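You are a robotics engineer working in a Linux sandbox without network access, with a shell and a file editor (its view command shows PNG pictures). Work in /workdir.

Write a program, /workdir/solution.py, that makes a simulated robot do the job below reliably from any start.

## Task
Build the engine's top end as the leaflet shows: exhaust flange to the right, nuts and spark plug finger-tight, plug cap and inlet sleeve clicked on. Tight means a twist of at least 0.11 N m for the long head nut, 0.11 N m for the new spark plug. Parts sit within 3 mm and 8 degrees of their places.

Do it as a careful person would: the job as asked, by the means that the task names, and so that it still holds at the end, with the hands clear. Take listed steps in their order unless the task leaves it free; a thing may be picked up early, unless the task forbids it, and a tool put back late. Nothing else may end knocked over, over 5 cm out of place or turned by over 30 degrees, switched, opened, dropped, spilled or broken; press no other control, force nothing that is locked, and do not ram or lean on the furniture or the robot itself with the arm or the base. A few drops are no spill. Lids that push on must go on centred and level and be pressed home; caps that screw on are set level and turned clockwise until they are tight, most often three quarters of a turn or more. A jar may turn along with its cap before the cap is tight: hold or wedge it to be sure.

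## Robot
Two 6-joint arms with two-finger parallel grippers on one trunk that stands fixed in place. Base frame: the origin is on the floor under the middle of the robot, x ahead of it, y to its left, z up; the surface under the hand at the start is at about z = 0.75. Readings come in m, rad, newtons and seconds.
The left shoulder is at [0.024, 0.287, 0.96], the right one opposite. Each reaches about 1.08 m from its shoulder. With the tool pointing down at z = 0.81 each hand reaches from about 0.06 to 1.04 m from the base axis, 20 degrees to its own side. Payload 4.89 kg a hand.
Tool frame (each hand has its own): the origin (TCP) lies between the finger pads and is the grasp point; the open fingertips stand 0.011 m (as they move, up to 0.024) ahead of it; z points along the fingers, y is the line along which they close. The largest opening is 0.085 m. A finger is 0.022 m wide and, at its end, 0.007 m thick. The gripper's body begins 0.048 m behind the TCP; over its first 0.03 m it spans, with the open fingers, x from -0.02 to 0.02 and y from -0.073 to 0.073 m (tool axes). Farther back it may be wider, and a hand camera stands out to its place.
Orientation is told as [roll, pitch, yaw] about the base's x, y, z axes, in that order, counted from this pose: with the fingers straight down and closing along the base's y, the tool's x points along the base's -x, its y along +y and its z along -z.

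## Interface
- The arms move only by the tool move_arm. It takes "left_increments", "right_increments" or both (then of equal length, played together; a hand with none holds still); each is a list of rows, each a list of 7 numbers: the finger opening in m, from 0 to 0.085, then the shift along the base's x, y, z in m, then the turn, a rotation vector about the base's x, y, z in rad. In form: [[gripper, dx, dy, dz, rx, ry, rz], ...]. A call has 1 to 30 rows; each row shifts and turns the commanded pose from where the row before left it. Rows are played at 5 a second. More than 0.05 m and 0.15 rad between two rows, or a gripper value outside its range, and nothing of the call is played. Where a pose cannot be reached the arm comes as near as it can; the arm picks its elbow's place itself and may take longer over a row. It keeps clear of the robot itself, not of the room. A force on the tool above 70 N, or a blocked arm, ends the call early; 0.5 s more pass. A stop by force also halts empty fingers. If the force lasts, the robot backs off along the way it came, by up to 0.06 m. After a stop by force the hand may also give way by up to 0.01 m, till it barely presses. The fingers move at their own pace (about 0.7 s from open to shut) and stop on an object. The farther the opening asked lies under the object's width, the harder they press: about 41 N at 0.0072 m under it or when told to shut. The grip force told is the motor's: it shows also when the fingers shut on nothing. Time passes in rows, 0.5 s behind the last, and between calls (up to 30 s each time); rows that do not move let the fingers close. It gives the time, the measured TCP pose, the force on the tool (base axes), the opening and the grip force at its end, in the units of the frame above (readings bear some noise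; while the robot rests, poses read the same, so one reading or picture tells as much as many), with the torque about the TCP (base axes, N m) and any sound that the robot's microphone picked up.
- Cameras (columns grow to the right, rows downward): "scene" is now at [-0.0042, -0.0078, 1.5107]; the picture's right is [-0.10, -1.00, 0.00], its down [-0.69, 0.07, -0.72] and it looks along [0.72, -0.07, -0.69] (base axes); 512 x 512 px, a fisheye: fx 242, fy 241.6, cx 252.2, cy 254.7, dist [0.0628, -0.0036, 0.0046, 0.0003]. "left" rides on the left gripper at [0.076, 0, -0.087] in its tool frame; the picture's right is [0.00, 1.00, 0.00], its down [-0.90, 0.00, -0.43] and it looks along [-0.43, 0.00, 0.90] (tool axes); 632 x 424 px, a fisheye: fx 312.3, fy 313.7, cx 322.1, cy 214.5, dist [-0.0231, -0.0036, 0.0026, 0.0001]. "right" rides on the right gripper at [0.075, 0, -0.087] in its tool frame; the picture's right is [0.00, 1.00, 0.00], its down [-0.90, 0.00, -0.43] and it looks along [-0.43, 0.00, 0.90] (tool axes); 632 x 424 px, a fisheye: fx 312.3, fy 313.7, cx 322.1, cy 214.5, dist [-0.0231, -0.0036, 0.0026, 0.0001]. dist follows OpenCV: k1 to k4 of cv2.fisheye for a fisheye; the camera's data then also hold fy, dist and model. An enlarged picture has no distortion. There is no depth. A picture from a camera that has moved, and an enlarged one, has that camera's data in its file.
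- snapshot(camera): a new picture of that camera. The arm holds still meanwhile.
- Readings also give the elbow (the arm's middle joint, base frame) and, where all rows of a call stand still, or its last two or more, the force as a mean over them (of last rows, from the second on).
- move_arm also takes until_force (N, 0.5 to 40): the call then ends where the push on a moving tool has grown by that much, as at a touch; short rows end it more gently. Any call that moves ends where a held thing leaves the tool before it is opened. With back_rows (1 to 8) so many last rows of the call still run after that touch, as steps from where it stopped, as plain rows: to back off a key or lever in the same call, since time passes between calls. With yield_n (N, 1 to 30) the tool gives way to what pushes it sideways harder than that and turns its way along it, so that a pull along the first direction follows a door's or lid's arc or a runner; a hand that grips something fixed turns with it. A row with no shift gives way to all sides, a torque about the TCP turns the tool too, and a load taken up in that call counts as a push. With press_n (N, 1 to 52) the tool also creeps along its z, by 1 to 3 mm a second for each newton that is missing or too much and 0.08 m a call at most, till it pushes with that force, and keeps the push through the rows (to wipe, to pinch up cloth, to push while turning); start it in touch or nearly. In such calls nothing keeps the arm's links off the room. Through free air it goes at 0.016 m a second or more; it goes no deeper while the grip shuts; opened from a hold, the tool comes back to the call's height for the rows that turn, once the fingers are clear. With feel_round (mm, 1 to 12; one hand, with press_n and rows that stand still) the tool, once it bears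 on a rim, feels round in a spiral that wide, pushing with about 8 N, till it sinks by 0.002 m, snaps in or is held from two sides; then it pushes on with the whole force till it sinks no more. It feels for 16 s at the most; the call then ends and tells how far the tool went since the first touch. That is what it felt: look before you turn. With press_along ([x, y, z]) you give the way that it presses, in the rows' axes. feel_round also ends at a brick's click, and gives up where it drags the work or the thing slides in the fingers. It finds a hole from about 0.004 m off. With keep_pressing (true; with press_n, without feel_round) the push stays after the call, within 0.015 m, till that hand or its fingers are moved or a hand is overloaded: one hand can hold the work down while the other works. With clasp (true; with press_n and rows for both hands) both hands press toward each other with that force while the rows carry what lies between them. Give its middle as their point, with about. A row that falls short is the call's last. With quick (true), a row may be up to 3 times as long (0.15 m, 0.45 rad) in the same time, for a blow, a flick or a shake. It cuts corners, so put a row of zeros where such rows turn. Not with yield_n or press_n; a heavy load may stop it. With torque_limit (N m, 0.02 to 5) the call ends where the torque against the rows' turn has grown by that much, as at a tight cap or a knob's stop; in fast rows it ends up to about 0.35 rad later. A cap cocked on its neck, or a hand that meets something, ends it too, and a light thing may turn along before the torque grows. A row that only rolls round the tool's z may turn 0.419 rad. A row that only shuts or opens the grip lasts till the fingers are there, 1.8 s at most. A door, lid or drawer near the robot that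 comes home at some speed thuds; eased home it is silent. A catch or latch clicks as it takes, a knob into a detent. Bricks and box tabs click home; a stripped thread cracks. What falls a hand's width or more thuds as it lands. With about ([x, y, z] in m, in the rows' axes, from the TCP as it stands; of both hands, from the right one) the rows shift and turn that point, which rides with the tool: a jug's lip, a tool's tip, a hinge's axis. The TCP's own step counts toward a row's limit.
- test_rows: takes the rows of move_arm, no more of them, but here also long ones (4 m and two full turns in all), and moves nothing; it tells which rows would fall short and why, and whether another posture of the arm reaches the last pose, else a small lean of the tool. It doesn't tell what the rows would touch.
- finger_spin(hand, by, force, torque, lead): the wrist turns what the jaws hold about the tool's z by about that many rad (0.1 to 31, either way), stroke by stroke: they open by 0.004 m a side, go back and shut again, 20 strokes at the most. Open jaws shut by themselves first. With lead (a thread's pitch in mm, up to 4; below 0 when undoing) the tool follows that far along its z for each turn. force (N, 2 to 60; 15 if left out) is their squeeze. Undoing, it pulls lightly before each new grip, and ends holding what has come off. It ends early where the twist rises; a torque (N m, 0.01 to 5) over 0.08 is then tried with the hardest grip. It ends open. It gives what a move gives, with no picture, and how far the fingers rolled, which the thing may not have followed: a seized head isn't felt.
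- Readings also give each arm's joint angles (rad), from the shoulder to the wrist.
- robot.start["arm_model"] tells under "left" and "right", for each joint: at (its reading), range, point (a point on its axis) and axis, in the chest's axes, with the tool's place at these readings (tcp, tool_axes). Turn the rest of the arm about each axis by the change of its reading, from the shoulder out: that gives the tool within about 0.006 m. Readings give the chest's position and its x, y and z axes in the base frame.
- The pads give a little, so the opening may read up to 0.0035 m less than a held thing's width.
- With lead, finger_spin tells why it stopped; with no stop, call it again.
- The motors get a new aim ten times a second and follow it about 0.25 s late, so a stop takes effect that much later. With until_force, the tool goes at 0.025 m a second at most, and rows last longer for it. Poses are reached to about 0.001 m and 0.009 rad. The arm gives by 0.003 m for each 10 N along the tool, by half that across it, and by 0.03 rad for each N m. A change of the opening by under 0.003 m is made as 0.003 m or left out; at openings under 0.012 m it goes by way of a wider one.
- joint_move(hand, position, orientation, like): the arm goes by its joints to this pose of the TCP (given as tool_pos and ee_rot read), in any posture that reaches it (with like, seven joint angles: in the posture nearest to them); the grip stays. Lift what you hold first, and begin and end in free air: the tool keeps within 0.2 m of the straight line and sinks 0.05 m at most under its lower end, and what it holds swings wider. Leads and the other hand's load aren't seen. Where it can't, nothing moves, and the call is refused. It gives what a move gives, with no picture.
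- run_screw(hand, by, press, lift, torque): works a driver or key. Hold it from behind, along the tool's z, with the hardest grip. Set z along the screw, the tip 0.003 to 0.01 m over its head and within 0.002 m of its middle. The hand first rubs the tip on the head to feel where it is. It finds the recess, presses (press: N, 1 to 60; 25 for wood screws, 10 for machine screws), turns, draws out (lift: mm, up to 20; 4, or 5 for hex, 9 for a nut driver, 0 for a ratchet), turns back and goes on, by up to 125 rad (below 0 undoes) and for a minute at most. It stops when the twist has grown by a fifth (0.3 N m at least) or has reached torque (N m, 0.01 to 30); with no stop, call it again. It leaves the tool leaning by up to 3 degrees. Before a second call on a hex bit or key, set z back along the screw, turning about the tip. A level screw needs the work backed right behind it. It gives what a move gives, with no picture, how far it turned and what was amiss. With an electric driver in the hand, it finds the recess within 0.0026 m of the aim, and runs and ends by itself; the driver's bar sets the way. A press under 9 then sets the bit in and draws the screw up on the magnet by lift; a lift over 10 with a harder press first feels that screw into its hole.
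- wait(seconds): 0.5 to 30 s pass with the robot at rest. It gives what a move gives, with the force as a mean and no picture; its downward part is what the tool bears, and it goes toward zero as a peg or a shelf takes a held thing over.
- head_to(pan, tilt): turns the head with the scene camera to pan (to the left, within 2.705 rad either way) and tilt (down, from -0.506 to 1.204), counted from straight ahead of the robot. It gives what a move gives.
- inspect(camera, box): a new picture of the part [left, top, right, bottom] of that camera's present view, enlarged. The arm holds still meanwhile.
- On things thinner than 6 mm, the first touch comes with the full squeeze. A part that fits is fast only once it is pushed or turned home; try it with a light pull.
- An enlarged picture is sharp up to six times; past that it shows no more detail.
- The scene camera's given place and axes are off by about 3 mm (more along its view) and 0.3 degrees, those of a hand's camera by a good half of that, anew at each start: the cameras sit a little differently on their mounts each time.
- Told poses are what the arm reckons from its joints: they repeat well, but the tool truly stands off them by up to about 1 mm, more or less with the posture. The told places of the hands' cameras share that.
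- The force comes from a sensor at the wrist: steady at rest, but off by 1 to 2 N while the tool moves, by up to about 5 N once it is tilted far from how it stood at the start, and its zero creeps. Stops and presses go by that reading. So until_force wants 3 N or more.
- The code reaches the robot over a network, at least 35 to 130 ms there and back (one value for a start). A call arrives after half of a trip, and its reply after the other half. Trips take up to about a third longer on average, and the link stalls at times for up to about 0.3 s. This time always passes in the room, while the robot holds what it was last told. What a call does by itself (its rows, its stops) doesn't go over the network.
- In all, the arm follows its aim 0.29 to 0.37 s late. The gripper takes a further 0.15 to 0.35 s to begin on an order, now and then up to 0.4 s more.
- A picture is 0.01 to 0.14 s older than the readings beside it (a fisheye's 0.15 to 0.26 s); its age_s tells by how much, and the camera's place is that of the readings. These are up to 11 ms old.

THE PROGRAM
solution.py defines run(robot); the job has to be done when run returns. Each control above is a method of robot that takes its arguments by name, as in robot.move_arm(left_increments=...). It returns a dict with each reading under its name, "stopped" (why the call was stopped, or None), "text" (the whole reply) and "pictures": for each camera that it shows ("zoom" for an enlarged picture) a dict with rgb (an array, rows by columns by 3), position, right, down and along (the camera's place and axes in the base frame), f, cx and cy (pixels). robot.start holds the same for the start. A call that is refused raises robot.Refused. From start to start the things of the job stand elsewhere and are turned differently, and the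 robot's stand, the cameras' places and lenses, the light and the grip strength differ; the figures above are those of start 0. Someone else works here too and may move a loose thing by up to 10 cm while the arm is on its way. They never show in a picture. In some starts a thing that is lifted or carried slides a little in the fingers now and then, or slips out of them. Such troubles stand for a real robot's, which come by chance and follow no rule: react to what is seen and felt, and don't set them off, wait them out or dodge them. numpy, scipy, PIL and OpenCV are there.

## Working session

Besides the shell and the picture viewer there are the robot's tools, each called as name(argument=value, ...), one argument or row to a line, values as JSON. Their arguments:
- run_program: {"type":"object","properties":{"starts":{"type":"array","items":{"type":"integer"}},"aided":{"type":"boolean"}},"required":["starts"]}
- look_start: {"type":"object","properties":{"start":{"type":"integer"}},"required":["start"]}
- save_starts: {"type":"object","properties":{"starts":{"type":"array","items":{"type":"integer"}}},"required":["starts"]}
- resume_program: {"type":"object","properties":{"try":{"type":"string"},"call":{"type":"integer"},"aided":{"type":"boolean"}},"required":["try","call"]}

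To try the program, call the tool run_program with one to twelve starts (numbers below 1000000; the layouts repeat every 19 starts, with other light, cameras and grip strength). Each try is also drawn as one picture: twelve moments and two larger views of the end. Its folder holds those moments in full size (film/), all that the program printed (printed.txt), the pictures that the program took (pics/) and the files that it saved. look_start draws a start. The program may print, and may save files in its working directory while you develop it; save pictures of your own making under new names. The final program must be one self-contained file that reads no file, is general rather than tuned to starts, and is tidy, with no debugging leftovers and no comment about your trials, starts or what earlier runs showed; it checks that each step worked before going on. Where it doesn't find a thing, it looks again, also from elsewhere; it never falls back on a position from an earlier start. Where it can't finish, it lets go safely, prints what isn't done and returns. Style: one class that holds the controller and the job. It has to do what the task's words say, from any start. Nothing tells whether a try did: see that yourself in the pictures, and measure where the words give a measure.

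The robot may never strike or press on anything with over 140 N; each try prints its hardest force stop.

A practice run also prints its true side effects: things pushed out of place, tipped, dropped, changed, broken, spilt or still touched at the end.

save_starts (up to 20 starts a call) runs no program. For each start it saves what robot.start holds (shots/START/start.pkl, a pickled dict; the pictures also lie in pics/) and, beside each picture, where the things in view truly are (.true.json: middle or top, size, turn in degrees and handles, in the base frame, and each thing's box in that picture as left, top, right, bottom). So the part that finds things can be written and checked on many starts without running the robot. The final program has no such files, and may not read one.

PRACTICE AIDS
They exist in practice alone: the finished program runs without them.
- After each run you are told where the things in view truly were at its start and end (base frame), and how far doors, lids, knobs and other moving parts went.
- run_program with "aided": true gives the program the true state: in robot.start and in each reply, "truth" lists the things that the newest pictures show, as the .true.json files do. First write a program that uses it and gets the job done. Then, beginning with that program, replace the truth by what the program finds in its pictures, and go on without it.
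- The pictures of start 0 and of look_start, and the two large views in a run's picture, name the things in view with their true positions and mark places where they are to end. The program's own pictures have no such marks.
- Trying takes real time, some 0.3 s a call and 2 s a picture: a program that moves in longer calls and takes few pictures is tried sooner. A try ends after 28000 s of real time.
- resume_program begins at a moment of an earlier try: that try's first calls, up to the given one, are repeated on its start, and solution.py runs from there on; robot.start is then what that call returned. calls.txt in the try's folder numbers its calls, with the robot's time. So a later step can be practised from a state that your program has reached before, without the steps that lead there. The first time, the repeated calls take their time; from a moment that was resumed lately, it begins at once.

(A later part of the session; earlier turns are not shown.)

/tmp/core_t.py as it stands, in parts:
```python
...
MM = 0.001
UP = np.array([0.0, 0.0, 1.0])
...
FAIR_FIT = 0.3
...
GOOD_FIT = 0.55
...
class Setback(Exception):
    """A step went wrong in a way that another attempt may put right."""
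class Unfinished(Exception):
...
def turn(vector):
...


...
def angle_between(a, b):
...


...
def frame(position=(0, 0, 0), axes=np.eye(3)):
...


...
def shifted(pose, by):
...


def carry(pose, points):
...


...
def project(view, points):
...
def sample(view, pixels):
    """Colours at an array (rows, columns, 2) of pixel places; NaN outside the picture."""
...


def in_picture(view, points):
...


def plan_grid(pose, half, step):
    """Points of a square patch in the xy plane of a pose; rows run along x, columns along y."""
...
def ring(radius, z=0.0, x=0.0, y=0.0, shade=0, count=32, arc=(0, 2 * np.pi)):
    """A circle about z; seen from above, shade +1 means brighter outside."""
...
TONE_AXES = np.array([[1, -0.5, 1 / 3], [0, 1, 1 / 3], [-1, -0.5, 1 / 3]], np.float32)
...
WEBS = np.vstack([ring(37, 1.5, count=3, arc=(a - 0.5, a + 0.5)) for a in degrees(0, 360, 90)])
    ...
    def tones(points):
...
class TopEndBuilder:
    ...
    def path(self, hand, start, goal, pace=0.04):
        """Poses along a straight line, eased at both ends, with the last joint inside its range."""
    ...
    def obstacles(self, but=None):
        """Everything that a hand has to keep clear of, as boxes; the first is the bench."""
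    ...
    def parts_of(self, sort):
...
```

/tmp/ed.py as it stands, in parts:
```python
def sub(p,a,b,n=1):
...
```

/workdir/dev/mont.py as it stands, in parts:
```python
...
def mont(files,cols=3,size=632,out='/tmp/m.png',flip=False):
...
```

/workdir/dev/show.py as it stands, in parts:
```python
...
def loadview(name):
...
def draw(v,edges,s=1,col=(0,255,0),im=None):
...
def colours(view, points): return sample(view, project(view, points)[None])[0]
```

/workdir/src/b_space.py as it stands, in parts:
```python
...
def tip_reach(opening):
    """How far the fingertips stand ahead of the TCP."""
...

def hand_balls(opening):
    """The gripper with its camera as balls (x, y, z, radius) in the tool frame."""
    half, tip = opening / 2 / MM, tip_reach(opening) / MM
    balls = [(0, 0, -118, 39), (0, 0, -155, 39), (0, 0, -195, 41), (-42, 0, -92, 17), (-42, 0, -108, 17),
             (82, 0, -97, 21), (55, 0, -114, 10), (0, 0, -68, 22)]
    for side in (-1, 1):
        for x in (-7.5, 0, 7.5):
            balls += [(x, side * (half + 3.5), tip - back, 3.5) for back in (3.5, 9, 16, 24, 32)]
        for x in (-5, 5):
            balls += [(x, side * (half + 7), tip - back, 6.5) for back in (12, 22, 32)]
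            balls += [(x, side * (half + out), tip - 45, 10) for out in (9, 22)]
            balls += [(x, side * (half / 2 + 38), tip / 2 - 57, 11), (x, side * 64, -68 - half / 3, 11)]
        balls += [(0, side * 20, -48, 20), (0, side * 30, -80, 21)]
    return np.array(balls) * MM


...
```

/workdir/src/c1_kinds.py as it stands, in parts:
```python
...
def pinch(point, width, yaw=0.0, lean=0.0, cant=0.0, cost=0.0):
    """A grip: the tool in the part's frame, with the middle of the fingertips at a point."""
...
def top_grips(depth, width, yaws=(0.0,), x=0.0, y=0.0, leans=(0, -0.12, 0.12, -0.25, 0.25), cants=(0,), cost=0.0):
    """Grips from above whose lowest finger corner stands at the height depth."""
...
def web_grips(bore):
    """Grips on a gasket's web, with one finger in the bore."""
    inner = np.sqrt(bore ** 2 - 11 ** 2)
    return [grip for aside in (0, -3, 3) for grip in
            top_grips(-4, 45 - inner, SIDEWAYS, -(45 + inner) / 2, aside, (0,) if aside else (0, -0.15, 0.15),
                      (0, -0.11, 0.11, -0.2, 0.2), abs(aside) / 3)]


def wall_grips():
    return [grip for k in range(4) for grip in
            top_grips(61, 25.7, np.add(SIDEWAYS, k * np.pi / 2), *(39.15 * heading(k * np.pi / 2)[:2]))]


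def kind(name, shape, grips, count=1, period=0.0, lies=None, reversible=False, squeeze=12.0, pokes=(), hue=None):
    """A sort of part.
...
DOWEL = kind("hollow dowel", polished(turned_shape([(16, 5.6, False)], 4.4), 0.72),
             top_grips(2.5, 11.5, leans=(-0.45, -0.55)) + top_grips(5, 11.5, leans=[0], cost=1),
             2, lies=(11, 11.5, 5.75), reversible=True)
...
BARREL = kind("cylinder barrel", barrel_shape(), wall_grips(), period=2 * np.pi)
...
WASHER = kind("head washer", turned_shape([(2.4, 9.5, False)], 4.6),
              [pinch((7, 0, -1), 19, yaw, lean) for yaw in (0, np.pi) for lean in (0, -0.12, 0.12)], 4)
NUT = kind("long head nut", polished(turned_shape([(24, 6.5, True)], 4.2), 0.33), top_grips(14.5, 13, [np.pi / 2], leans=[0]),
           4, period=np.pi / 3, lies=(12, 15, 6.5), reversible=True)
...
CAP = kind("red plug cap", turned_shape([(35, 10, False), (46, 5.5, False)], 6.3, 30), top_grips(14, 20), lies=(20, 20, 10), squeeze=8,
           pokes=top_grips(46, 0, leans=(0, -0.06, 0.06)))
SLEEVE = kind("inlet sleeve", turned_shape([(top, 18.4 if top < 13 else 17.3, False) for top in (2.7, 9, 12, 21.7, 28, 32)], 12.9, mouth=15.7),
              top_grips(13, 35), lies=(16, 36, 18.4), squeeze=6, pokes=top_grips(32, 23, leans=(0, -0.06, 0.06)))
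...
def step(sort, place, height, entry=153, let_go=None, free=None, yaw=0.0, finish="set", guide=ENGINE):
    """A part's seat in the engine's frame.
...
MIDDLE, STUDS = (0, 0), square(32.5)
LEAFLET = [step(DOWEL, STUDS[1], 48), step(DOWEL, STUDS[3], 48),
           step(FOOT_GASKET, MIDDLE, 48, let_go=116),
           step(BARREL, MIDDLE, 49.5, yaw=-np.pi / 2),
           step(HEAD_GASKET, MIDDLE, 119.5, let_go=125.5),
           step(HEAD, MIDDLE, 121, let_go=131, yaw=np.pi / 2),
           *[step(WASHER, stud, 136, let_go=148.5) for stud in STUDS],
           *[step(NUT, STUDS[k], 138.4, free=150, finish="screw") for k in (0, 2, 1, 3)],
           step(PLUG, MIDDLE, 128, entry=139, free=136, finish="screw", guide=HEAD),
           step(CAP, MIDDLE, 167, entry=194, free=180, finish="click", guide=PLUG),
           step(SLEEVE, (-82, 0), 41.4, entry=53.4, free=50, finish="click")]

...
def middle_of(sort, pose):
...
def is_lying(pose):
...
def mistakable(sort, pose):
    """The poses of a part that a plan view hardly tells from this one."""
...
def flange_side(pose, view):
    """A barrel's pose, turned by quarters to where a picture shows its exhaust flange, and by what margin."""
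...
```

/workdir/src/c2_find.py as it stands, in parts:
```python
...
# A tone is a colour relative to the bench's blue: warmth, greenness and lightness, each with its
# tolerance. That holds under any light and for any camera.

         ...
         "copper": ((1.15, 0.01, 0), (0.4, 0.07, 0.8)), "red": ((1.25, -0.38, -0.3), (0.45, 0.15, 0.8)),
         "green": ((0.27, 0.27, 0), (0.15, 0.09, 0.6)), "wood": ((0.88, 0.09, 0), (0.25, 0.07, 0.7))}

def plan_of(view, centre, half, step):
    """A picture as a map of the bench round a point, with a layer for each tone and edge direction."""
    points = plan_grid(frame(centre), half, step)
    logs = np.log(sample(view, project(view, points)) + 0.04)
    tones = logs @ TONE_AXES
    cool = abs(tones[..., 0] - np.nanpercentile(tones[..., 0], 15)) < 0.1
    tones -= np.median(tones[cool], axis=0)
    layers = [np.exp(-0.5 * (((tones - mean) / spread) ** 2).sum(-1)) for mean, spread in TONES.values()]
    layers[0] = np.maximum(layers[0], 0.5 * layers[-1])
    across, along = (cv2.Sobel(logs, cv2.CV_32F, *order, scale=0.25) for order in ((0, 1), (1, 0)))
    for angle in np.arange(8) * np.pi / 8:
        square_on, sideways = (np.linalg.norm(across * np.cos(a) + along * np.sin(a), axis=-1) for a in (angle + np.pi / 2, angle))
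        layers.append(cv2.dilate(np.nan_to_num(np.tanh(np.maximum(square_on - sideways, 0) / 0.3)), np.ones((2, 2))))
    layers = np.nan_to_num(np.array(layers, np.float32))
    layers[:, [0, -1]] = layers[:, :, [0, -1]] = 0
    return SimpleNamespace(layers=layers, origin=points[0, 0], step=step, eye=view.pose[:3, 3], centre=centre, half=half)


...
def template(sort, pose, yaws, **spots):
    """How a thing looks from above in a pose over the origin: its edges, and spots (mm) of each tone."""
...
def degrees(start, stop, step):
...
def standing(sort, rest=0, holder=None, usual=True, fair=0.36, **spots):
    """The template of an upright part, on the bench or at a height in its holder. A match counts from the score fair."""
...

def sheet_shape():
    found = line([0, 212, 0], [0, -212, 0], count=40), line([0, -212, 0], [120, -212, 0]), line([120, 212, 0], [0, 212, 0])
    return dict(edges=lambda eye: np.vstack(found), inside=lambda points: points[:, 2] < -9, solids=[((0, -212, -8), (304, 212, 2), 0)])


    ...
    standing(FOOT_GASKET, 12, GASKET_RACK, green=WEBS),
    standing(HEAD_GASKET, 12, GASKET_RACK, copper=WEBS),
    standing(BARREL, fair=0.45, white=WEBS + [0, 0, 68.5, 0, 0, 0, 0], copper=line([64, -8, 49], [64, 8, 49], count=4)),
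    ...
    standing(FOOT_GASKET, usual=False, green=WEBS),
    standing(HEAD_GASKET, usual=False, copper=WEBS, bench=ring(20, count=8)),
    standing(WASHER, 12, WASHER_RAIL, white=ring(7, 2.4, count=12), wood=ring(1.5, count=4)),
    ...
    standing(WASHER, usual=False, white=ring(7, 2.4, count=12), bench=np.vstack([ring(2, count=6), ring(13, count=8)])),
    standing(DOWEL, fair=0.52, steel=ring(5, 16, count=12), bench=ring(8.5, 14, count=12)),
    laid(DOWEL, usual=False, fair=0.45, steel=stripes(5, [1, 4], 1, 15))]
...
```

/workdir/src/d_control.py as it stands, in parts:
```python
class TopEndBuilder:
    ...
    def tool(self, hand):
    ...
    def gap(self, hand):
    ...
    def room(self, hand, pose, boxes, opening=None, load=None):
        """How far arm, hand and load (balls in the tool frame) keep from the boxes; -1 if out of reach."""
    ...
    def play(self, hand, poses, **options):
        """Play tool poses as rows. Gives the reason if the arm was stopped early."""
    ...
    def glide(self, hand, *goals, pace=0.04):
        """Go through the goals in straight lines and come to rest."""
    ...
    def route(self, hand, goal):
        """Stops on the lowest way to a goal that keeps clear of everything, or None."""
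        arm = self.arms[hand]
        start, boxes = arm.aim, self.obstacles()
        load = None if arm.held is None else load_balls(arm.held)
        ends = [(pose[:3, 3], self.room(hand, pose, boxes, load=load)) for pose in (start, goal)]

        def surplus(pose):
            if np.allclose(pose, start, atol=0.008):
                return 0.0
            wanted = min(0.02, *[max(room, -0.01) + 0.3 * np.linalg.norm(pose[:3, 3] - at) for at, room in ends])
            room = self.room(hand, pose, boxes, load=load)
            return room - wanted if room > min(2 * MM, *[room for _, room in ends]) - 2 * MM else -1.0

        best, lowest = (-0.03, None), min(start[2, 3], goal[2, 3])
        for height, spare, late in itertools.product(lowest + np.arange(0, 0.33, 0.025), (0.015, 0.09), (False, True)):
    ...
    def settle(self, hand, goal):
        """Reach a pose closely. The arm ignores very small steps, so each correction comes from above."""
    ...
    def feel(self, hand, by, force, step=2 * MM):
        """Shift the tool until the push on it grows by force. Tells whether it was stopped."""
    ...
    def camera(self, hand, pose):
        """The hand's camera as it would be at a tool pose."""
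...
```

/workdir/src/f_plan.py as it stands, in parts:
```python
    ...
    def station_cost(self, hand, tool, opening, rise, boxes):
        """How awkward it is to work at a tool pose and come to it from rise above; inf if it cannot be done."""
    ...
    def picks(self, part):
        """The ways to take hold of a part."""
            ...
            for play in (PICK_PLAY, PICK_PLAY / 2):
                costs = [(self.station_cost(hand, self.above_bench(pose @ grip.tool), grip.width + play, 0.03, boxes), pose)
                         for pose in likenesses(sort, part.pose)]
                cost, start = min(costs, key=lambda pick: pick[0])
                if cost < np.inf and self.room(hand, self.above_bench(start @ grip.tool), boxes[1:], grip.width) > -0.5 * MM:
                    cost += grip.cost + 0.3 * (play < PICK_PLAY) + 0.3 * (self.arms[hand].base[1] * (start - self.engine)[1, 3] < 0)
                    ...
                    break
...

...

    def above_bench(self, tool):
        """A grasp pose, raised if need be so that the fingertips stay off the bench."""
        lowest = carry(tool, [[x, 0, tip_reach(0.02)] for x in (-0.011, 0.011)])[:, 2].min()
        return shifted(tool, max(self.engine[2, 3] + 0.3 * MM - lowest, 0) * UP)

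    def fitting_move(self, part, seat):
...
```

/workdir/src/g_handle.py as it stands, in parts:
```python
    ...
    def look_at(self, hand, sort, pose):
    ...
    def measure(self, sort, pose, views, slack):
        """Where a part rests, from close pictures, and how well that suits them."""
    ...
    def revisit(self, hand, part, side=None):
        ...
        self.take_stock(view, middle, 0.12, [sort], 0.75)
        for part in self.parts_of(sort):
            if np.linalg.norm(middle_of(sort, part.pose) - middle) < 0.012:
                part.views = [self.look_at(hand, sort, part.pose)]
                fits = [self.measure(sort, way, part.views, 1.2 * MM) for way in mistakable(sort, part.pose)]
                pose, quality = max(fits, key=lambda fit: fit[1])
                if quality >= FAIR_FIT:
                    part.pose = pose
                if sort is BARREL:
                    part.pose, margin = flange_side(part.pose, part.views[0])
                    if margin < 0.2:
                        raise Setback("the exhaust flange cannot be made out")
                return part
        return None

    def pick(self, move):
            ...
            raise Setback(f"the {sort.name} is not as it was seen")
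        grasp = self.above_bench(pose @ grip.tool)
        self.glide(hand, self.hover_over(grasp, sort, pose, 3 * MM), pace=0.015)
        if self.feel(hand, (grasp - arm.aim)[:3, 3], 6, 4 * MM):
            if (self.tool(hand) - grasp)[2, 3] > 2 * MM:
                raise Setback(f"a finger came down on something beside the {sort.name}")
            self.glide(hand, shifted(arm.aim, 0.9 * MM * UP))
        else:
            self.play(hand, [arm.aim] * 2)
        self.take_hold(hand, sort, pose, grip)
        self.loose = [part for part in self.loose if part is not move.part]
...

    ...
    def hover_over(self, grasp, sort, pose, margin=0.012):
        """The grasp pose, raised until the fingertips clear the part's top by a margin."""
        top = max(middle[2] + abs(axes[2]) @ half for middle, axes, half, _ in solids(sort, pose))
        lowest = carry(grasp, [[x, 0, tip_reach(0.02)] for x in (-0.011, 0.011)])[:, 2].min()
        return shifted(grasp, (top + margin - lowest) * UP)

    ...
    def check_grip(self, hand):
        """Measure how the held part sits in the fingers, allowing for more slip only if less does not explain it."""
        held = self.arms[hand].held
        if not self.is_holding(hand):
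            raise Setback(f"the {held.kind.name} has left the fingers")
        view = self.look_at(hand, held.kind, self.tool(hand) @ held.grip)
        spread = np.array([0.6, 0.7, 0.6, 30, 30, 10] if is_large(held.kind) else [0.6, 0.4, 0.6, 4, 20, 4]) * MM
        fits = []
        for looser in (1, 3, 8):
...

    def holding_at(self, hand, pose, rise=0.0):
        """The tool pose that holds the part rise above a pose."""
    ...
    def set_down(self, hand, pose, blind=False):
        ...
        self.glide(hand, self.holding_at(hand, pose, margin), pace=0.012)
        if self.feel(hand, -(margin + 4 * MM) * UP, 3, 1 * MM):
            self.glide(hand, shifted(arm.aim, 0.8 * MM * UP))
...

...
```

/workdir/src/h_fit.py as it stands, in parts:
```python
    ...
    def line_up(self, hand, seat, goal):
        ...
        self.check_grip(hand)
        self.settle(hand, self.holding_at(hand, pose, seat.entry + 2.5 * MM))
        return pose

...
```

```bash
cd /workdir; cat dev/t.py dev/ed.py dev/ov.py dev/short.py dev/res.py; awk '/===== 4/,/===== 5/' runs/027_start10/printed.txt | cut -c1-200 | head -30; awk '/===== 16/,0' runs/027_start10/printed.txt | cut -c1-220 | head -60
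```

```text
import sys,pickle,glob,json,os,time
sys.path.insert(0,'/workdir/dev'); sys.path.insert(0,'/workdir')
from mont import mont
exec(compile(''.join(open(f).read() for f in sorted(glob.glob('/workdir/src/*.py'))),'/tmp/core_t.py','exec'))
open('/tmp/core_t.py','w').write(''.join(open(f).read() for f in sorted(glob.glob('/workdir/src/*.py'))))
np.set_printoptions(precision=4,suppress=True,linewidth=170)
exec(open('/workdir/dev/show.py').read())
def sub(p,a,b,n=1):
    p='/workdir/'+p; s=open(p).read()
    assert s.count(a)>=1,(p,a)
    assert n==0 or s.count(a)==n,(p,a,s.count(a))
    open(p,'w').write(s.replace(a,b))
# ov.py RUNDIR cols size n1 n2 ... : overlays of fits / plain views
from t import *
by={k.name:k for k in KINDS+[ENGINE]}
d='/workdir/runs/'+sys.argv[1]; ims=[]
for n in sys.argv[4:]:
    f=glob.glob(f'{d}/{int(n):03d}_*.fit')
    if f:
        F=pickle.load(open(f[0],'rb')); v=loadview(d+'/'+F['view']); K=by[F['kind']]; im=draw(v,placed(F['end'],seen_edges(K,F['end'],v,F['screens']))); t=os.path.basename(f[0])[:-4]+f" {F['q']:.2f}"
    else:
        f=glob.glob(f'{d}/{int(n):03d}_*.png'); im=cv2.imread(f[0]); t=os.path.basename(f[0])[:-4]
    cv2.putText(im,t,(4,22),0,.75,(0,255,255),2); ims.append(im)
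mont(ims,int(sys.argv[2]),int(sys.argv[3]))
LEAFLET[:]=[LEAFLET[i] for i in (2,3,4,5,14,15,16)]
class Y(X):
    def finish(s,hand,seat,pose,grip):
        r=super().finish(hand,seat,pose,grip); print('  FAST',r); return r
def run(robot):
    Y(robot).build()
def run(robot):
    state=open('/workdir/dev/state.txt').read().strip()
    b=X(robot,'/workdir/runs/'+state+'.state')
    b.reading=b.robot.wait(seconds=0.5)
    try:
        for seat in LEAFLET[len(b.fitted):]: b.install(seat)
    except (Setback,Unfinished) as e: print('STOPPED',e)
    for h in HANDS: b.park(h)
===== 4 copper head gasket
    stock 064 at [-92. 338.] + - gasket[-92, 338]1.7
    stock 065 at [-80. 330.] + gasket[-92, 338]1.5 -
    stock 066 at [-92. 338.] + -
    fit 067_gasket_measure q 1.00 d [-1.8 -1.4  1.2] t [0.  0.  2.7]
  pick copper head gasket left at [-91.7 336.6  14. ] lean 11 w 18/27 cost 0.8 -> seat
    fit 068_gasket_measure q 0.94 d [-0.1 -0.5  0.1] t [ 0. -0. -0.]
 414.3 #165 l until_force=6: tcp [-130.2  332.1   37.2] F [-0.7  0.8  1.3] gap 27.3/0.0 
 417.5 #167 l : tcp [-130.3  332.    39. ] F [-0.4  0.5  1.7] gap 15.1/0.1 stopped in row 3 (left hand): the held thing left the tool
 419.0 #168 l jaws 15.4: tcp [-130.2  332.    39. ] F [-0.5  0.5  1.5] gap 15.1/0.1 
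Trying again: the fingers did not close on the copper head gasket.
 422.0 #170 l jaws 21.4: tcp [-130.1  332.    39. ] F [-0.6  0.5  0.8] gap 21.3/0.0 
    stock 069 at [-92. 337.] + - gasket[-92, 337]1.2
    stock 070 at [-80. 330.] + gasket[-84, 334]1.4 -
    stock 071 at [-84. 334.] + - gasket[-84, 334]1.4
    stock 072 at [-80. 330.] + gasket[-84, 334]1.3 -
    stock 073 at [-84. 334.] + - gasket[-84, 334]1.3
    stock 074 at [-80. 330.] + gasket[-84, 334]1.6 -
    stock 075 at [-84. 334.] + - gasket[-84, 334]1.6
    stock 076 at [-80. 330.] + gasket[-84, 334]1.3 -
    stock 077 at [-84. 334.] + - gasket[-84, 334]1.3
    stock 078 at [-80. 330.] + gasket[-84, 334]1.4 -
    stock 079 at [-84. 334.] + - gasket[-84, 334]1.4
    stock 080 at [-80. 330.] + gasket[-84, 334]1.6 -
    stock 081 at [-84. 334.] + - gasket[-84, 334]1.6
    stock 082 at [-80. 330.] + gasket[-84, 334]1.4 -
    stock 083 at [-84. 334.] + - gasket[-84, 334]1.4
    stock 084 at [-80. 330.] + gasket[-84, 334]1.5 -
    stock 085 at [-84. 334.] + - gasket[-84, 334]1.5
    stock 086 at [-80. 330.] + gasket[-84, 334]1.5 -
===== 16 inlet sleeve
    stock 323 at [-115. -292.] + -
    fit 324_sleeve_measure q 0.92 d [-0.3  0.4  0.2] t [-0. -0. -0.]
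    fit 325_sleeve_measure q 0.65 d [-0.4 -0.7 -0. ] t [-0. -0. -0.]
  pick inlet sleeve right at [-115.9 -291.6   16.2] lean 7 w 35/44 cost 0.3 -> seat
    fit 326_sleeve_measure q 0.83 d [ 0.1  1.  -0.1] t [-0.  0.  0.]
2522.4 #811 r until_force=6: tcp [-116.  -288.1   37. ] F [ 0.1  0.4 -0.4] gap 43.9/0.0 
2525.7 #813 r jaws 29.0: tcp [-116.1 -288.1   37.2] F [0.  0.1 0.3] gap 30.4/4.0 
    fit 327_sleeve_check_grip q 0.41 d [-1.3  0.2 -0.6] t [ 0.  -0.2 -0. ]
    fit 328_sleeve_check_grip q 0.44 d [-1.6  1.2  0.1] t [ 0.  -1.1 -0. ]
    fit 329_sleeve_check_grip q 0.69 d [-0.8 -0.2 -3.6] t [ -0.1 -34.9  -0.1]
2538.3 #816 r : tcp [-105.7   -6.1  114.7] part [-110.9   -7.    82.4] F [-5.4 -0.1  1.4] gap 30.4/3.2 heard: pop | stops so far: 1, the hardest at 128 N | stopped in row 29 (right hand): the force on the tool passed its
Trying again: the right arm stopped in row 29 (right hand): the force on the tool passed its limit at 128 N (the readings are from after the stop); the commanded pose is now the measured one.
2554.4 #822 r until_force=3: tcp [-117.9 -299.1   42.9] part [-117.8 -290.4   11.3] F [-1.6 -0.6  0.8] gap 30.4/3.9 stops so far: 1, the hardest at 128 N | stopped in row 14 (right hand): FORCE
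2557.7 #824 r jaws 38.0: tcp [-118.1 -299.2   43.9] part [-118.  -290.5   12.3] F [-1.7 -0.5  0.4] gap 38.0/0.1 stops so far: 1, the hardest at 128 N
    stock 330 at [-116. -291.] + sleeve[-118, -275]1.9 - sleeve[-116, -291]1.1
    stock 331 at [-118. -275.] + -
    fit 332_sleeve_measure q 0.91 d [-0.9 -0.3  0.2] t [-0. -0. -0.]
    fit 333_sleeve_measure q 0.66 d [-0.3 -1.3 -0. ] t [-0. -0. -0.]
  pick inlet sleeve right at [-118.4 -274.1   16.2] lean 14 w 35/44 cost 0.7 -> seat
    fit 334_sleeve_measure q 0.78 d [-0.8  0.3  0.1] t [-0. -0.  0.]
2575.6 #834 r until_force=6: tcp [-123.5 -269.8   38.4] F [-0.1  0.8 -0.1] gap 44.5/0.0 stops so far: 1, the hardest at 128 N
2578.8 #836 r jaws 29.0: tcp [-123.7 -269.7   38.6] F [-0.1  0.8  0.6] gap 30.7/3.6 stops so far: 1, the hardest at 128 N
    fit 335_sleeve_check_grip q 0.36 d [-0.4  0.3  0.1] t [ 0. -0. -0.]
    fit 336_sleeve_check_grip q 0.47 d [-0.4  1.4  0.4] t [-0.1 -1.1  0.1]
    fit 337_sleeve_check_grip q 0.49 d [-0.4  1.4  0.3] t [-0.3 -1.   0.5]
    fit 338_engine_engine_in q 0.88 d [ 0.2 -0.3  0. ] t [0. 0. 0.]
    fit 339_sleeve_check_grip q 0.74 d [-0.  -1.8 -0.5] t [-0.   0.6  0. ]
2594.1 #845 r settled [-0.1  0.5 -0.5]: tcp [-88.   -1.3  93.6] part [-81.9   0.   55.4] F [-0.9  0.7 -0.1] gap 34.8/18.6 stops so far: 1, the hardest at 128 N
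2595.9 #846 r until_force=5: tcp [-88.   -1.6  90.6] part [-81.9  -0.3  52.4] F [-0.7  0.5 -0.5] gap 34.8/18.1 stops so far: 1, the hardest at 128 N | stopped in row 6 (right hand): FORCE
2613.8 #847 r press_n=8 feel_round=3: tcp [-87.9  -1.4  82.8] part [-81.6   0.4  44.6] F [-1.4 -3.3  6.1] gap 34.8/18.4 the right tool went since the first touch: [0.0003, 0.0, -0.0005] | stops so far: 1, the hardest at 
    fit 340_sleeve_check_grip q 0.71 d [ 0.6  0.1 -0.5] t [ 0.   0.4 -0. ]
2616.5 #849 r jaws 39.8: tcp [-88.   -1.4  83. ] part [-82.5   0.3  45.1] F [-0.5  0.   0.3] gap 40.0/0.2 stops so far: 1, the hardest at 128 N
    fit 341_engine_engine_in q 0.95 d [-0.9 -0.6 -0.1] t [-0. -0.  0.]
    fit 342_sleeve_fit_in_seat q 0.63 d [1.4 0.5 1. ] t [-0.1 -0.2  0. ]
    fit 343_sleeve_fit_in_seat q 0.71 d [0.1 0.4 0.7] t [-0.1 -0.6 -0. ]
  SEAT inlet sleeve (array([0.3, 0.4, 4.7]), np.float64(0.6))
2625.9 #854 r until_force=4: tcp [-83.2   0.7 100.8] F [-0.7  0.3  0.3] gap 23.1/0.2 stops so far: 1, the hardest at 128 N | stopped in row 8 (right hand): FORCE
2627.7 #855 r press_n=15: tcp [-83.2   0.8  99.7] F [-4.5 -0.4 13.4] gap 23.1/1.1 heard: snap | stops so far: 1, the hardest at 128 N
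2629.2 #856 r press_n=1: tcp [-83.2   0.6  99.8] F [-1.1 -0.5  2.3] gap 23.1/1.0 stops so far: 1, the hardest at 128 N
    fit 344_engine_engine_in q 0.98 d [-0.8 -0.6  0. ] t [-0.  0. -0.]
    fit 345_sleeve_fit_in_seat q 0.63 d [1.1 0.1 0.6] t [-0.1 -0.2  0. ]
    fit 346_sleeve_fit_in_seat q 0.72 d [-0.1  0.2 -0. ] t [-0.1 -0.6 -0. ]
  SEAT inlet sleeve (array([0.1, 0.1, 4. ]), np.float64(0.6))
The top end is built.
```

```bash
cd /workdir/dev; cat show.py; cat > d7.py <<'EOF'
from t import *
d='/workdir/runs/027_start10/'
for n in (64,65,66,69,70,71):
    f=glob.glob(d+f'{n:03d}_stock*.png')[0][:-4]
    v=loadview(f); eng=v.engine if hasattr(v,'engine') else None
    c=np.array(v.aim); c[2]=v.engine[2,3]
    pts=plan_grid(frame(c),.2,2*MM); logs=np.log(sample(v,project(v,pts))+.04); tones=logs@TONE_AXES
    cool=abs(tones[...,0]-np.nanpercentile(tones[...,0],15))<.1; base=np.median(tones[cool],0)
    g=np.array([-.092,.337,.012]) if n<69 else np.array([-.084,.334,.012])
    w=carry(shifted(v.engine,g),WEBS[:,:3]*MM)
    t=(np.log(sample(v,project(v,w[None]))+.04)@TONE_AXES)[0]-base
    print(n,np.round(t,2).tolist())
EOF
python3 d7.py
```

```text
def mkview(pic):
    return make_view(pic)
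def lv(f): return mkview(pickle.load(open(f+'.pkl','rb')))
def moved(v,d):
    return SimpleNamespace(**{**vars(v),'pose':v.pose@frame(d[:3],turn(d[3:6]))})
def dumpview(v,name,**extra):
    d={k:x for k,x in vars(v).items() if k not in('image','features')}; d.update(extra)
    cv2.imwrite(name+'.png',(np.clip(v.image,0,1)*255+0.5).astype(np.uint8)[:,:,::-1]); pickle.dump(d,open(name+'.vw','wb'))
def loadview(name):
    name=name[:-3] if name.endswith('.vw') else name
    v=SimpleNamespace(**pickle.load(open(name+'.vw','rb'))); v.image=cv2.imread(name+'.png')[:,:,::-1].astype(np.float32)/255; v.fingers=[(*b,0.0)[:4] for b in v.fingers]; return v
def draw(v,edges,s=1,col=(0,255,0),im=None):
    if im is None:
        im=(np.clip(v.image,0,1)*255).astype(np.uint8)[:,:,::-1].copy()
        if s!=1: im=cv2.resize(im,None,fx=s,fy=s,interpolation=cv2.INTER_CUBIC)
    for p in project(v,edges[:,:3]):
        if np.all(abs(p)<5000): cv2.circle(im,tuple(np.round(((p+0.5)*s-0.5)*16).astype(int)),16,col,-1,cv2.LINE_AA,4)
    return im
def drawpart(v,sort,pose,**k): return draw(v,placed(pose,seen_edges(sort,pose,v)),**k)
def ortho(v,pose,half,step,grid=None):
    im=np.nan_to_num(sample(v,project(v,plan_grid(pose,half,step))))[::-1,::-1,::-1]
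    im=(np.clip(im,0,1)*255).astype(np.uint8).copy(); n=im.shape[0]
    if grid:
        for k in range(-int(half/grid),int(half/grid)+1):
            p=int(round((n-1)/2-k*grid/step))
            o=im.copy(); cv2.line(o,(p,0),(p,n),(0,255,255),1); cv2.line(o,(0,p),(n,p),(0,255,255),1); im=cv2.addWeighted(o,0.25,im,0.75,0)
            cv2.putText(im,f'{k*grid*1000:.0f}',(p+1,n-4),0,0.35,(0,255,255),1); cv2.putText(im,f'{k*grid*1000:.0f}',(1,p-2),0,0.35,(0,255,255),1)
    return im
def truth_pose(t,K):
    c=np.array(t['centre']); yaw=np.radians(t['yaw'])
    if t['tilt']>45:
        p=lying(c,yaw+LYING_YAW); return shifted(p,-p[:3,2]*K.height/2)
    p=upright(c-UP*K.height/2,yaw)
    if K is BARREL: p=p@frame([-.007,0,0])
    if K is NUT or K is PLUG: p=p@upright([0,0,0],np.pi/2)
    return p
LYING_YAW=-np.pi/2
def colours(view, points): return sample(view, project(view, points)[None])[0]
64 [[0.12999999523162842, -0.0, 0.36000001430511475], [0.12999999523162842, -0.009999999776482582, 0.36000001430511475], [0.23000000417232513, 0.05000000074505806, 0.33000001311302185], [0.3400000035762787, 0.10000000149011612, 0.2800000011920929], [0.9100000262260437, 0.07000000029802322, -0.019999999552965164], [1.1299999952316284, 0.03999999910593033, -0.14000000059604645], [0.6100000143051147, 0.09000000357627869, 0.14000000059604645], [0.23999999463558197, 0.05000000074505806, 0.3199999928474426], [0.18000000715255737, 0.019999999552965164, 0.3400000035762787], [0.12999999523162842, -0.0, 0.36000001430511475], [0.12999999523162842, -0.0, 0.36000001430511475], [0.12999999523162842, -0.0, 0.36000001430511475]]
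65 [[0.9900000095367432, 0.07000000029802322, -0.0], [1.1799999475479126, 0.03999999910593033, -0.10000000149011612], [1.25, 0.009999999776482582, -0.15000000596046448], [1.2699999809265137, -0.019999999552965164, -0.33000001311302185], [1.2899999618530273, -0.009999999776482582, -0.3499999940395355], [1.25, 0.0, -0.23000000417232513], [0.9700000286102295, 0.03999999910593033, 0.0], [0.699999988079071, 0.07999999821186066, 0.15000000596046448], [0.4099999964237213, 0.10999999940395355, 0.30000001192092896], [0.23999999463558197, 0.05000000074505806, 0.36000001430511475], [0.3799999952316284, 0.10000000149011612, 0.30000001192092896], [0.5099999904632568, 0.09000000357627869, 0.23999999463558197]]
66 [[0.3700000047683716, 0.10999999940395355, 0.3199999928474426], [0.6600000262260437, 0.07999999821186066, 0.17000000178813934], [0.9700000286102295, 0.05999999865889549, 0.0], [1.2599999904632568, -0.009999999776482582, -0.36000001430511475], [1.2899999618530273, -0.009999999776482582, -0.5], [1.25, -0.029999999329447746, -0.46000000834465027], [1.1699999570846558, 0.029999999329447746, -0.10999999940395355], [0.9800000190734863, 0.05000000074505806, -0.009999999776482582], [0.6700000166893005, 0.07999999821186066, 0.1599999964237213], [0.25, 0.05000000074505806, 0.36000001430511475], [0.23000000417232513, 0.03999999910593033, 0.36000001430511475], [0.14000000059604645, -0.009999999776482582, 0.38999998569488525]]
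69 [[0.12999999523162842, -0.0, 0.3499999940395355], [0.12999999523162842, -0.0, 0.3499999940395355], [0.23000000417232513, 0.05000000074505806, 0.3100000023841858], [0.2800000011920929, 0.07000000029802322, 0.28999999165534973], [0.4699999988079071, 0.11999999731779099, 0.20999999344348907], [0.9300000071525574, 0.07000000029802322, -0.029999999329447746], [0.5099999904632568, 0.10000000149011612, 0.1899999976158142], [0.17000000178813934, 0.019999999552965164, 0.33000001311302185], [0.12999999523162842, -0.0, 0.3400000035762787], [0.12999999523162842, -0.0, 0.3400000035762787], [0.12999999523162842, -0.0, 0.3400000035762787], [0.12999999523162842, -0.0, 0.3400000035762787]]
70 [[0.9399999976158142, 0.07000000029802322, 0.019999999552965164], [1.1399999856948853, 0.05000000074505806, -0.07999999821186066], [1.2400000095367432, 0.029999999329447746, -0.14000000059604645], [1.2899999618530273, -0.009999999776482582, -0.30000001192092896], [1.2699999809265137, -0.019999999552965164, -0.3499999940395355], [1.2699999809265137, -0.029999999329447746, -0.30000001192092896], [0.9900000095367432, 0.05999999865889549, -0.009999999776482582], [0.6700000166893005, 0.07999999821186066, 0.1599999964237213], [0.3100000023841858, 0.07999999821186066, 0.3400000035762787], [0.28999999165534973, 0.07000000029802322, 0.3400000035762787], [0.4000000059604645, 0.10000000149011612, 0.30000001192092896], [0.49000000953674316, 0.10000000149011612, 0.25999999046325684]]
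71 [[0.12999999523162842, -0.0, 0.3100000023841858], [0.12999999523162842, -0.0, 0.3199999928474426], [0.20999999344348907, 0.03999999910593033, 0.28999999165534973], [0.38999998569488525, 0.11999999731779099, 0.23000000417232513], [1.0399999618530273, 0.07999999821186066, -0.11999999731779099], [1.0499999523162842, 0.07000000029802322, -0.11999999731779099], [0.6100000143051147, 0.10999999940395355, 0.10999999940395355], [0.1899999976158142, 0.019999999552965164, 0.30000001192092896], [0.14000000059604645, 0.0, 0.3100000023841858], [0.12999999523162842, -0.0, 0.3199999928474426], [0.12999999523162842, -0.0, 0.3199999928474426], [0.12999999523162842, -0.0, 0.3100000023841858]]
```

```bash
cd /workdir/dev; cat > d8.py <<'EOF'
from t import *
ims=[]
for d,p in (('027_start23',(.788,-.281,.757)),('027_start5',(.778,-.239,.759))):
    d='/workdir/runs/'+d+'/'; k=0
    fs=sorted(glob.glob(d+'*_stock*.vw'))
    for f in fs[::-1]:
        v=loadview(f); p=np.array(p)
        if in_picture(v,p[None]+ring(.03,count=8)[:,:3]).all():
            c=project(v,p[None])[0].astype(int); im=draw(v,np.zeros((0,7)))
            x0,y0=max(c[0]-50,0),max(c[1]-50,0); im=cv2.resize(im[y0:y0+100,x0:x0+100],(300,300),interpolation=cv2.INTER_CUBIC)
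            cv2.putText(im,os.path.basename(f)[:3],(4,22),0,.75,(0,255,255),2); ims.append(im); k+=1
            if k==8: break
    print(v.engine[:3,3],k)
mont(ims,4,300)
EOF
python3 d8.py
```

```text
[ 0.7757 -0.1206  0.7513] 8
[ 0.7736 -0.1199  0.7506] 8
```

View /tmp/m.png

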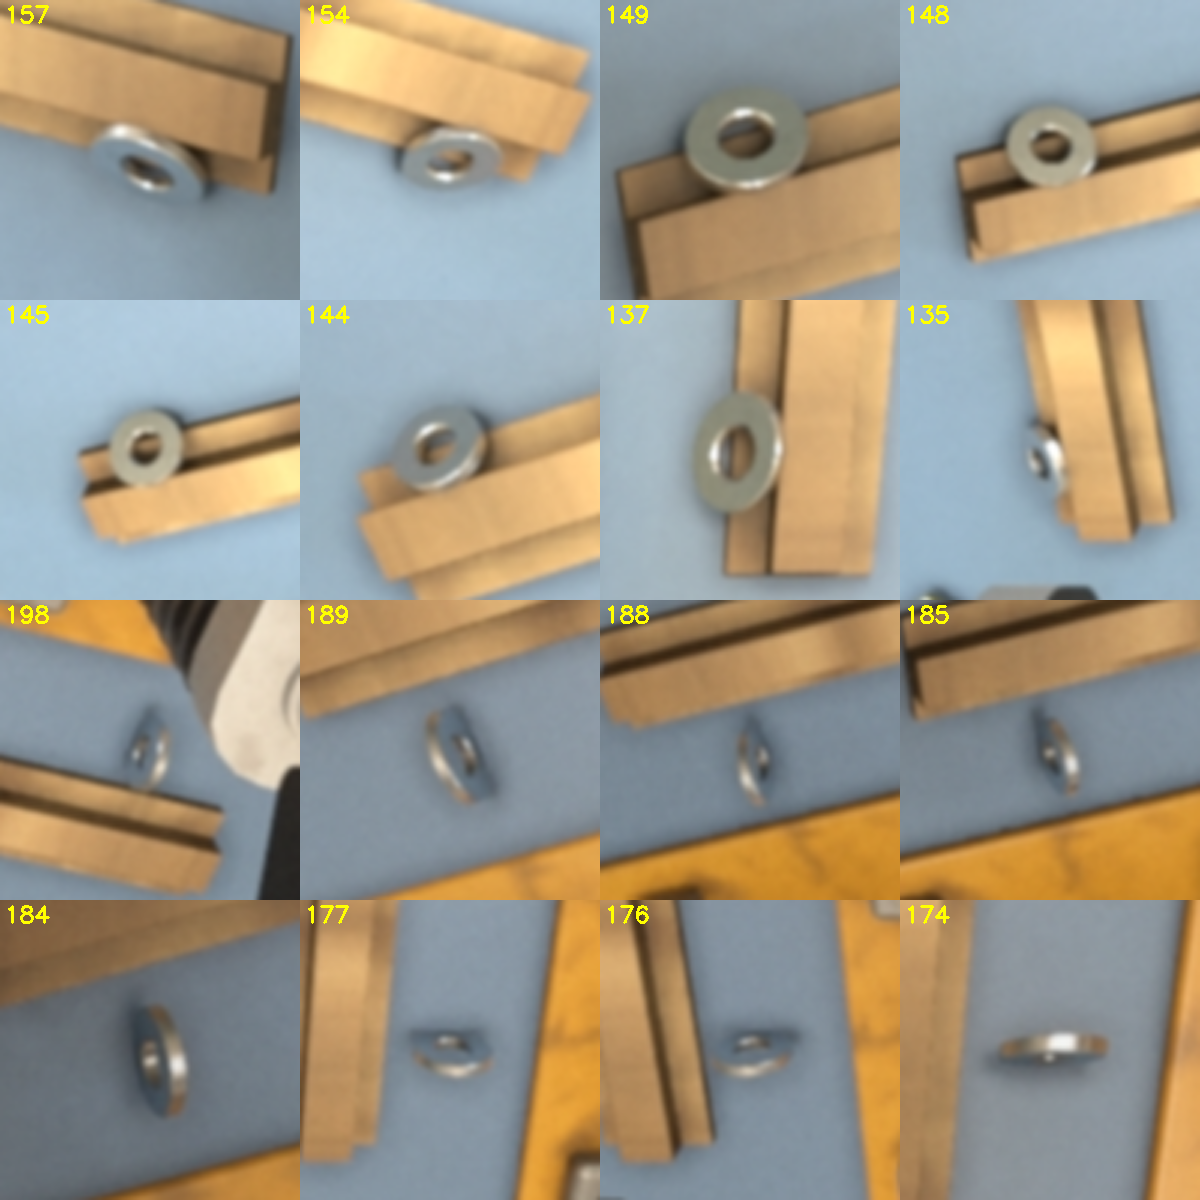

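```bash
cd /workdir; cp -r src /tmp/src_ctx6; cd dev; cat > e1.py <<'EOF'
from ed import sub
K='src/c1_kinds.py'
sub(K,'top_grips(-4, 45 - inner,','top_grips(-6, 45 - inner,')
sub(K,'''def wall_grips():''','''def rim_grips():
    """Grips across a washer, with the fingers mostly to one side of it. The steep ones suit a washer that leans."""
    grips = []
    for aside, lean in itertools.product((-7, 7), (0, -0.12, 0.12, -0.35, 0.35, -0.65, 0.65)):
        grips.append(pinch((0, 0, 1.2), 19, 0, lean))
        grips[-1].tool = grips[-1].tool @ frame(np.array([aside, 0, 4.2]) * MM)
    return grips


def wall_grips():''')
sub(K,'''4.6),
              [pinch((7, 0, -1), 19, yaw, lean) for yaw in (0, np.pi) for lean in (0, -0.12, 0.12)], 4)''','''4.6), rim_grips(), 4, squeeze=3.5)''')
sub(K,'let_go=116','let_go=118'); sub(K,'let_go=125.5','let_go=127.5'); sub(K,'let_go=148.5','let_go=149.5')
sub(K,'step(CAP, MIDDLE, 167,','step(CAP, MIDDLE, 168,'); sub(K,'(-82, 0), 41.4,','(-82, 0), 44,')
F='src/c2_find.py'
sub(F,'''"green": ((0.27, 0.27, 0), (0.15, 0.09, 0.6)), "wood"''','''"green": ((0.27, 0.27, 0), (0.15, 0.09, 0.6)), "glossy": ((1.1, 0.02, 0), (0.45, 0.07, 0.8)),
         "wood"''')
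sub(F,'''    logs = np.log(sample(view, project(view, points)) + 0.04)
''','''    colours = sample(view, project(view, points))
    logs = np.log(colours + 0.04)
''')
sub(F,'''    layers[0] = np.maximum(layers[0], 0.5 * layers[-1])
''','''    layers[0] = np.maximum(layers[0], 0.5 * layers[-1])
    layers[-2] = np.maximum(layers[-2], 0.8 * (colours[..., 0] > 0.96))
''')
sub(F,'''# tolerance. That holds under any light and for any camera.''','''# tolerance. That holds under any light and for any camera. Wood half counts as bench, and glare as glossy.''')
sub(F,'GASKET_RACK, copper=WEBS)','GASKET_RACK, glossy=WEBS)')
sub(F,'usual=False, copper=WEBS,','usual=False, glossy=WEBS,')
sub(F,'''def sheet_shape():''','''def propped(sort, tilt, fair, **spots):
    """The template of a flat part that leans on something."""
    pose = frame(sort.high[0] * np.sin(tilt) * UP, turn([tilt, 0, 0]))
    return SimpleNamespace(**vars(template(sort, pose, degrees(0, 360, 15), **spots)), holder=None, usual=False, fair=fair)


def sheet_shape():''')
sub(F,'''    standing(DOWEL, fair=0.52''','''    *[propped(WASHER, tilt, 0.45, steel=ring(7, 2.4, count=12)) for tilt in (0.3, 0.65)],
    standing(DOWEL, fair=0.52''')
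P='src/f_plan.py'
sub(P,'''                costs = [(self.station_cost(hand, self.above_bench(pose @ grip.tool), grip.width + play, 0.03, boxes), pose)''',
'''                costs = [(self.station_cost(hand, self.grasp(sort, pose, grip), grip.width + play, 0.03, boxes), pose)''')
sub(P,'self.room(hand, self.above_bench(start @ grip.tool), boxes[1:], grip.width)','self.room(hand, self.grasp(sort, start, grip), boxes[1:], grip.width)')
sub(P,'''    def above_bench(self, tool):
        """A grasp pose, raised if need be so that the fingertips stay off the bench."""
        lowest = carry(tool, [[x, 0, tip_reach(0.02)] for x in (-0.011, 0.011)])[:, 2].min()
        return shifted(tool, max(self.engine[2, 3] + 0.3 * MM - lowest, 0) * UP)
''','''    def grasp(self, sort, pose, grip):
        """The tool pose for a grip, raised if need be to keep the fingertips off the bench or the board under the part."""
        rest = (pose - self.engine)[2, 3] - (sort.lies_at if is_lying(pose) else 0)
        floor = self.engine[2, 3] + (3.6 if rest > 1.8 * MM else 0.3) * MM
        return shifted(pose @ grip.tool, max(floor - lowest_tip(pose @ grip.tool), 0) * UP)
''')
sub('src/b_space.py','''def hand_balls(opening):''','''def lowest_tip(tool):
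    """The height of the fingertips' lowest corner."""
    return carry(tool, [[x, 0, tip_reach(0.02)] for x in (-0.011, 0.011)])[:, 2].min()


def hand_balls(opening):''')
G='src/g_handle.py'
sub(G,'''        lowest = carry(grasp, [[x, 0, tip_reach(0.02)] for x in (-0.011, 0.011)])[:, 2].min()
        return shifted(grasp, (top + margin - lowest) * UP)''','''        return shifted(grasp, (top + margin - lowest_tip(grasp)) * UP)''')
sub(G,'''        for part in self.parts_of(sort):
            if np.linalg.norm(middle_of(sort, part.pose) - middle) < 0.012:
                part.views = [self.look_at(hand, sort, part.pose)]
                fits = [self.measure(sort, way, part.views, 1.2 * MM) for way in mistakable(sort, part.pose)]
                pose, quality = max(fits, key=lambda fit: fit[1])
                if quality >= FAIR_FIT:
                    part.pose = pose
                if sort is BARREL:
                    part.pose, margin = flange_side(part.pose, part.views[0])
                    if margin < 0.2:
                        raise Setback("the exhaust flange cannot be made out")
                return part
        return None
''','''        again = [other for other in self.parts_of(sort) if np.linalg.norm(middle_of(sort, other.pose) - middle) < 0.012]
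        part = again[0] if again else part
        part.views = [self.look_at(hand, sort, part.pose)]
        fits = [self.measure(sort, way, part.views, 1.2 * MM) for way in mistakable(sort, part.pose)]
        pose, quality = max(fits, key=lambda fit: fit[1])
        if not again:
            if quality < GOOD_FIT + 0.1:
                return None
            self.loose.append(part)
        if quality >= FAIR_FIT:
            part.pose = pose
        if sort is BARREL:
            part.pose, margin = flange_side(part.pose, part.views[0])
            if margin < 0.2:
                raise Setback("the exhaust flange cannot be made out")
        return part
''')
sub(G,'''        grasp = self.above_bench(pose @ grip.tool)
        self.glide(hand, self.hover_over(grasp, sort, pose, 3 * MM), pace=0.015)
        if self.feel(hand, (grasp - arm.aim)[:3, 3], 6, 4 * MM):
            if (self.tool(hand) - grasp)[2, 3] > 2 * MM:
                raise Setback(f"a finger came down on something beside the {sort.name}")
            self.glide(hand, shifted(arm.aim, 0.9 * MM * UP))
        else:
            self.play(hand, [arm.aim] * 2)
''','''        grasp = self.grasp(sort, pose, grip)
        flat = sort.height < 5 * MM and lowest_tip(grasp) > pose[2, 3] - MM
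        self.glide(hand, self.hover_over(grasp, sort, pose, 3 * MM), pace=0.015)
        touched = self.feel(hand, (grasp - arm.aim)[:3, 3] - 4 * MM * flat * UP, 6, (1.5 if flat else 4) * MM)
        if touched and (self.tool(hand) - grasp)[2, 3] > 2 * MM:
            raise Setback(f"a finger came down on something beside the {sort.name}")
        if touched and not flat:
            self.glide(hand, shifted(arm.aim, 0.9 * MM * UP))
        else:
            self.play(hand, [arm.aim] * 2)
''')
sub(G,'''            raise Setback(f"the {held.kind.name} has left the fingers")
        view =''','''            raise Setback(f"the {held.kind.name} has left the fingers")
        if held.kind is SLEEVE and self.gap(hand) < self.arms[hand].span - 2 * MM:
            return
        view =''')
sub(G,'''allowing for more slip only if less does not explain it."""''','''allowing for more slip only if less does not explain it.

        A sleeve that is squashed out of round cannot be measured.
        """''')
sub(G,'-(margin + 4 * MM) * UP, 3, 1 * MM','-(margin + 8 * MM) * UP, 3, 1 * MM')
D='src/d_control.py'
sub(D,'''        ends = [(pose[:3, 3], self.room(hand, pose, boxes, load=load)) for pose in (start, goal)]
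''','''        ends = [(pose[:3, 3], self.room(hand, pose, boxes, load=load)) for pose in (start, goal)]
        if ends[1][1] < -1.5 * MM:
            return None
''')
H='src/h_fit.py'
sub(H,'''        self.settle(hand, self.holding_at(hand, pose, seat.entry + 2.5 * MM))
''','''        ready = self.holding_at(hand, pose, seat.entry + 2.5 * MM)
        if -1 < self.room(hand, ready, self.obstacles()) < -1.5 * MM or angle_between(ready[:3, 2], hover[:3, 2]) > 0.35:
            raise Setback(f"the {sort.name} sits askew in the fingers")
        self.settle(hand, ready)
''')
EOF
python3 e1.py; cat d4.py | head -40; cat p1.py | head -50
```

```text
from t import *
from mock import Mock
from truth import truth
EXTRA={3:[('hollow dowel',.867,-.169)],6:[('hollow dowel',.847,-.222)],7:[('hollow dowel',.956,-.238)],10:[('hollow dowel',.93,-.124)]}
for s in map(int,sys.argv[1:]):
    T=[(t['name'],np.array(t['centre']),t['tilt']>45) for t in truth(s)]+[(n,np.array([x,y,.758]),False) for n,x,y in EXTRA.get(s,[])]
    b=TopEndBuilder(Mock(s)); t0=time.time()
    for f in sorted(glob.glob(f'/workdir/runs/013_start{s}/s??.vw')):
        v=loadview(f); b.sheet=v.sheet; b.move_map(v.engine); b.take_stock(v,v.aim,.13)
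    print('== start',s,len(b.loose),round(time.time()-t0)); good=[]
    for p in b.loose:
        m=middle_of(p.kind,p.pose); d=min([np.linalg.norm(c-m) for n,c,l in T if n==p.kind.name and l==is_lying(p.pose)],default=1)
        if d>(.009 if p.kind is BARREL else .0035): print('   ?',p.kind.name,'LS'[not is_lying(p.pose)],np.round((m-b.engine[:3,3])*1000),round(p.score,2),round(d*1000,1))
        else: good.append(f'{p.kind.name.split()[-1]} {p.score:.2f}')
    print('   ',*sorted(good))
    for K in KINDS:
        n=sum(p.kind is K for p in b.loose)
        if n!=K.count: print('   COUNT',K.name,n)
    pickle.dump([(p.kind.name,p.pose) for p in b.loose]+[('engine',b.engine),('sheet',b.sheet)],open(f'/tmp/loose{s}.pkl','wb'))
from t import *
from mock import Mock
from truth import truth
exec(open('/workdir/dev/harness.py').read())
byname={k.name:k for k in KINDS}
def setup(s):
    b=TopEndBuilder(Mock(s)); T=truth(s)
    if os.path.exists(f'/tmp/loose{s}.pkl'):
        L=pickle.load(open(f'/tmp/loose{s}.pkl','rb')); b.sheet=L[-1][1]; b.move_map(L[-2][1]); b.loose=[SimpleNamespace(kind=byname[n],pose=p) for n,p in L[:-2]]; return b
    g=[t for t in T if t['name']=='green foot gasket'][0]['centre']
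    E=upright([round((g[0]-.805)/.05)*.05+0.7745,round((g[1]-.265)/.05)*.05-0.0693,.75])
    v=make_view(b.reading['pictures']['scene']); b.sheet=shifted(matches(plan_of(v,carry(E,[.22,0,0]),.6,.004),SHEET_LOOK,.22,4)[0][1],-E[:3,3]); b.move_map(E)
    b.loose=[SimpleNamespace(kind=byname[t['name']],pose=truth_pose(t,byname[t['name']])) for t in T]
    return b
def desc(b,m):
    t=m.start@m.grip.tool; u=m.goal@m.grip.tool
    f=lambda t:f"{np.degrees(angle_between(t[:3,2],-UP)):.0f}d r{b.roll(m.hand,t):.1f} s{b.spare_reach(m.hand,t)*1000:.0f}"
    return f"{m.hand[0]} c{m.cost:.1f} w{m.grip.width*1000:.0f}/{m.opening*1000:.0f} [{f(t)}]>[{f(u)}] {np.round((m.goal[:2,3]-b.engine[:2,3])*1000)}{' LYING' if is_lying(m.goal) else ''}"
if __name__=='__main__':
  quiet=sys.argv[1]=='q'
  for s in map(int,sys.argv[1+quiet:]):
    b=setup(s); T0=time.time()
    print('== start',s,b.engine[:2,3])
    for seat in LEAFLET:
        for k in range(4):
            ps=b.parts_of(seat.kind)
            if not ps: break
            t0=time.time(); m=b.next_move(ps,seat)
            if not m: print(f' {seat.kind.name:20s} NO PLAN !!!!',[np.round((p.pose[:3,3]-b.engine[:3,3])*1000) for p in ps]); break
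            odd=is_lying(m.goal) or m.opening-m.grip.width<.008 or m.cost>2.6-1*m.fits or time.time()-t0>8 or m.goal[2,2]<.9999 or (not m.fits and not is_lying(m.start))
            if odd or not quiet: print(f' {"" if m.fits else "  stage "}{seat.kind.name.split()[-1]:8s}',desc(b,m),f'{time.time()-t0:.1f}s')
            if m.fits: b.loose=[q for q in b.loose if q is not m.part]; break
            m.part.pose=m.goal
        b.fitted.append(SimpleNamespace(kind=seat.kind,pose=b.engine@seat.pose))
    print('   t',round(time.time()-T0))
```

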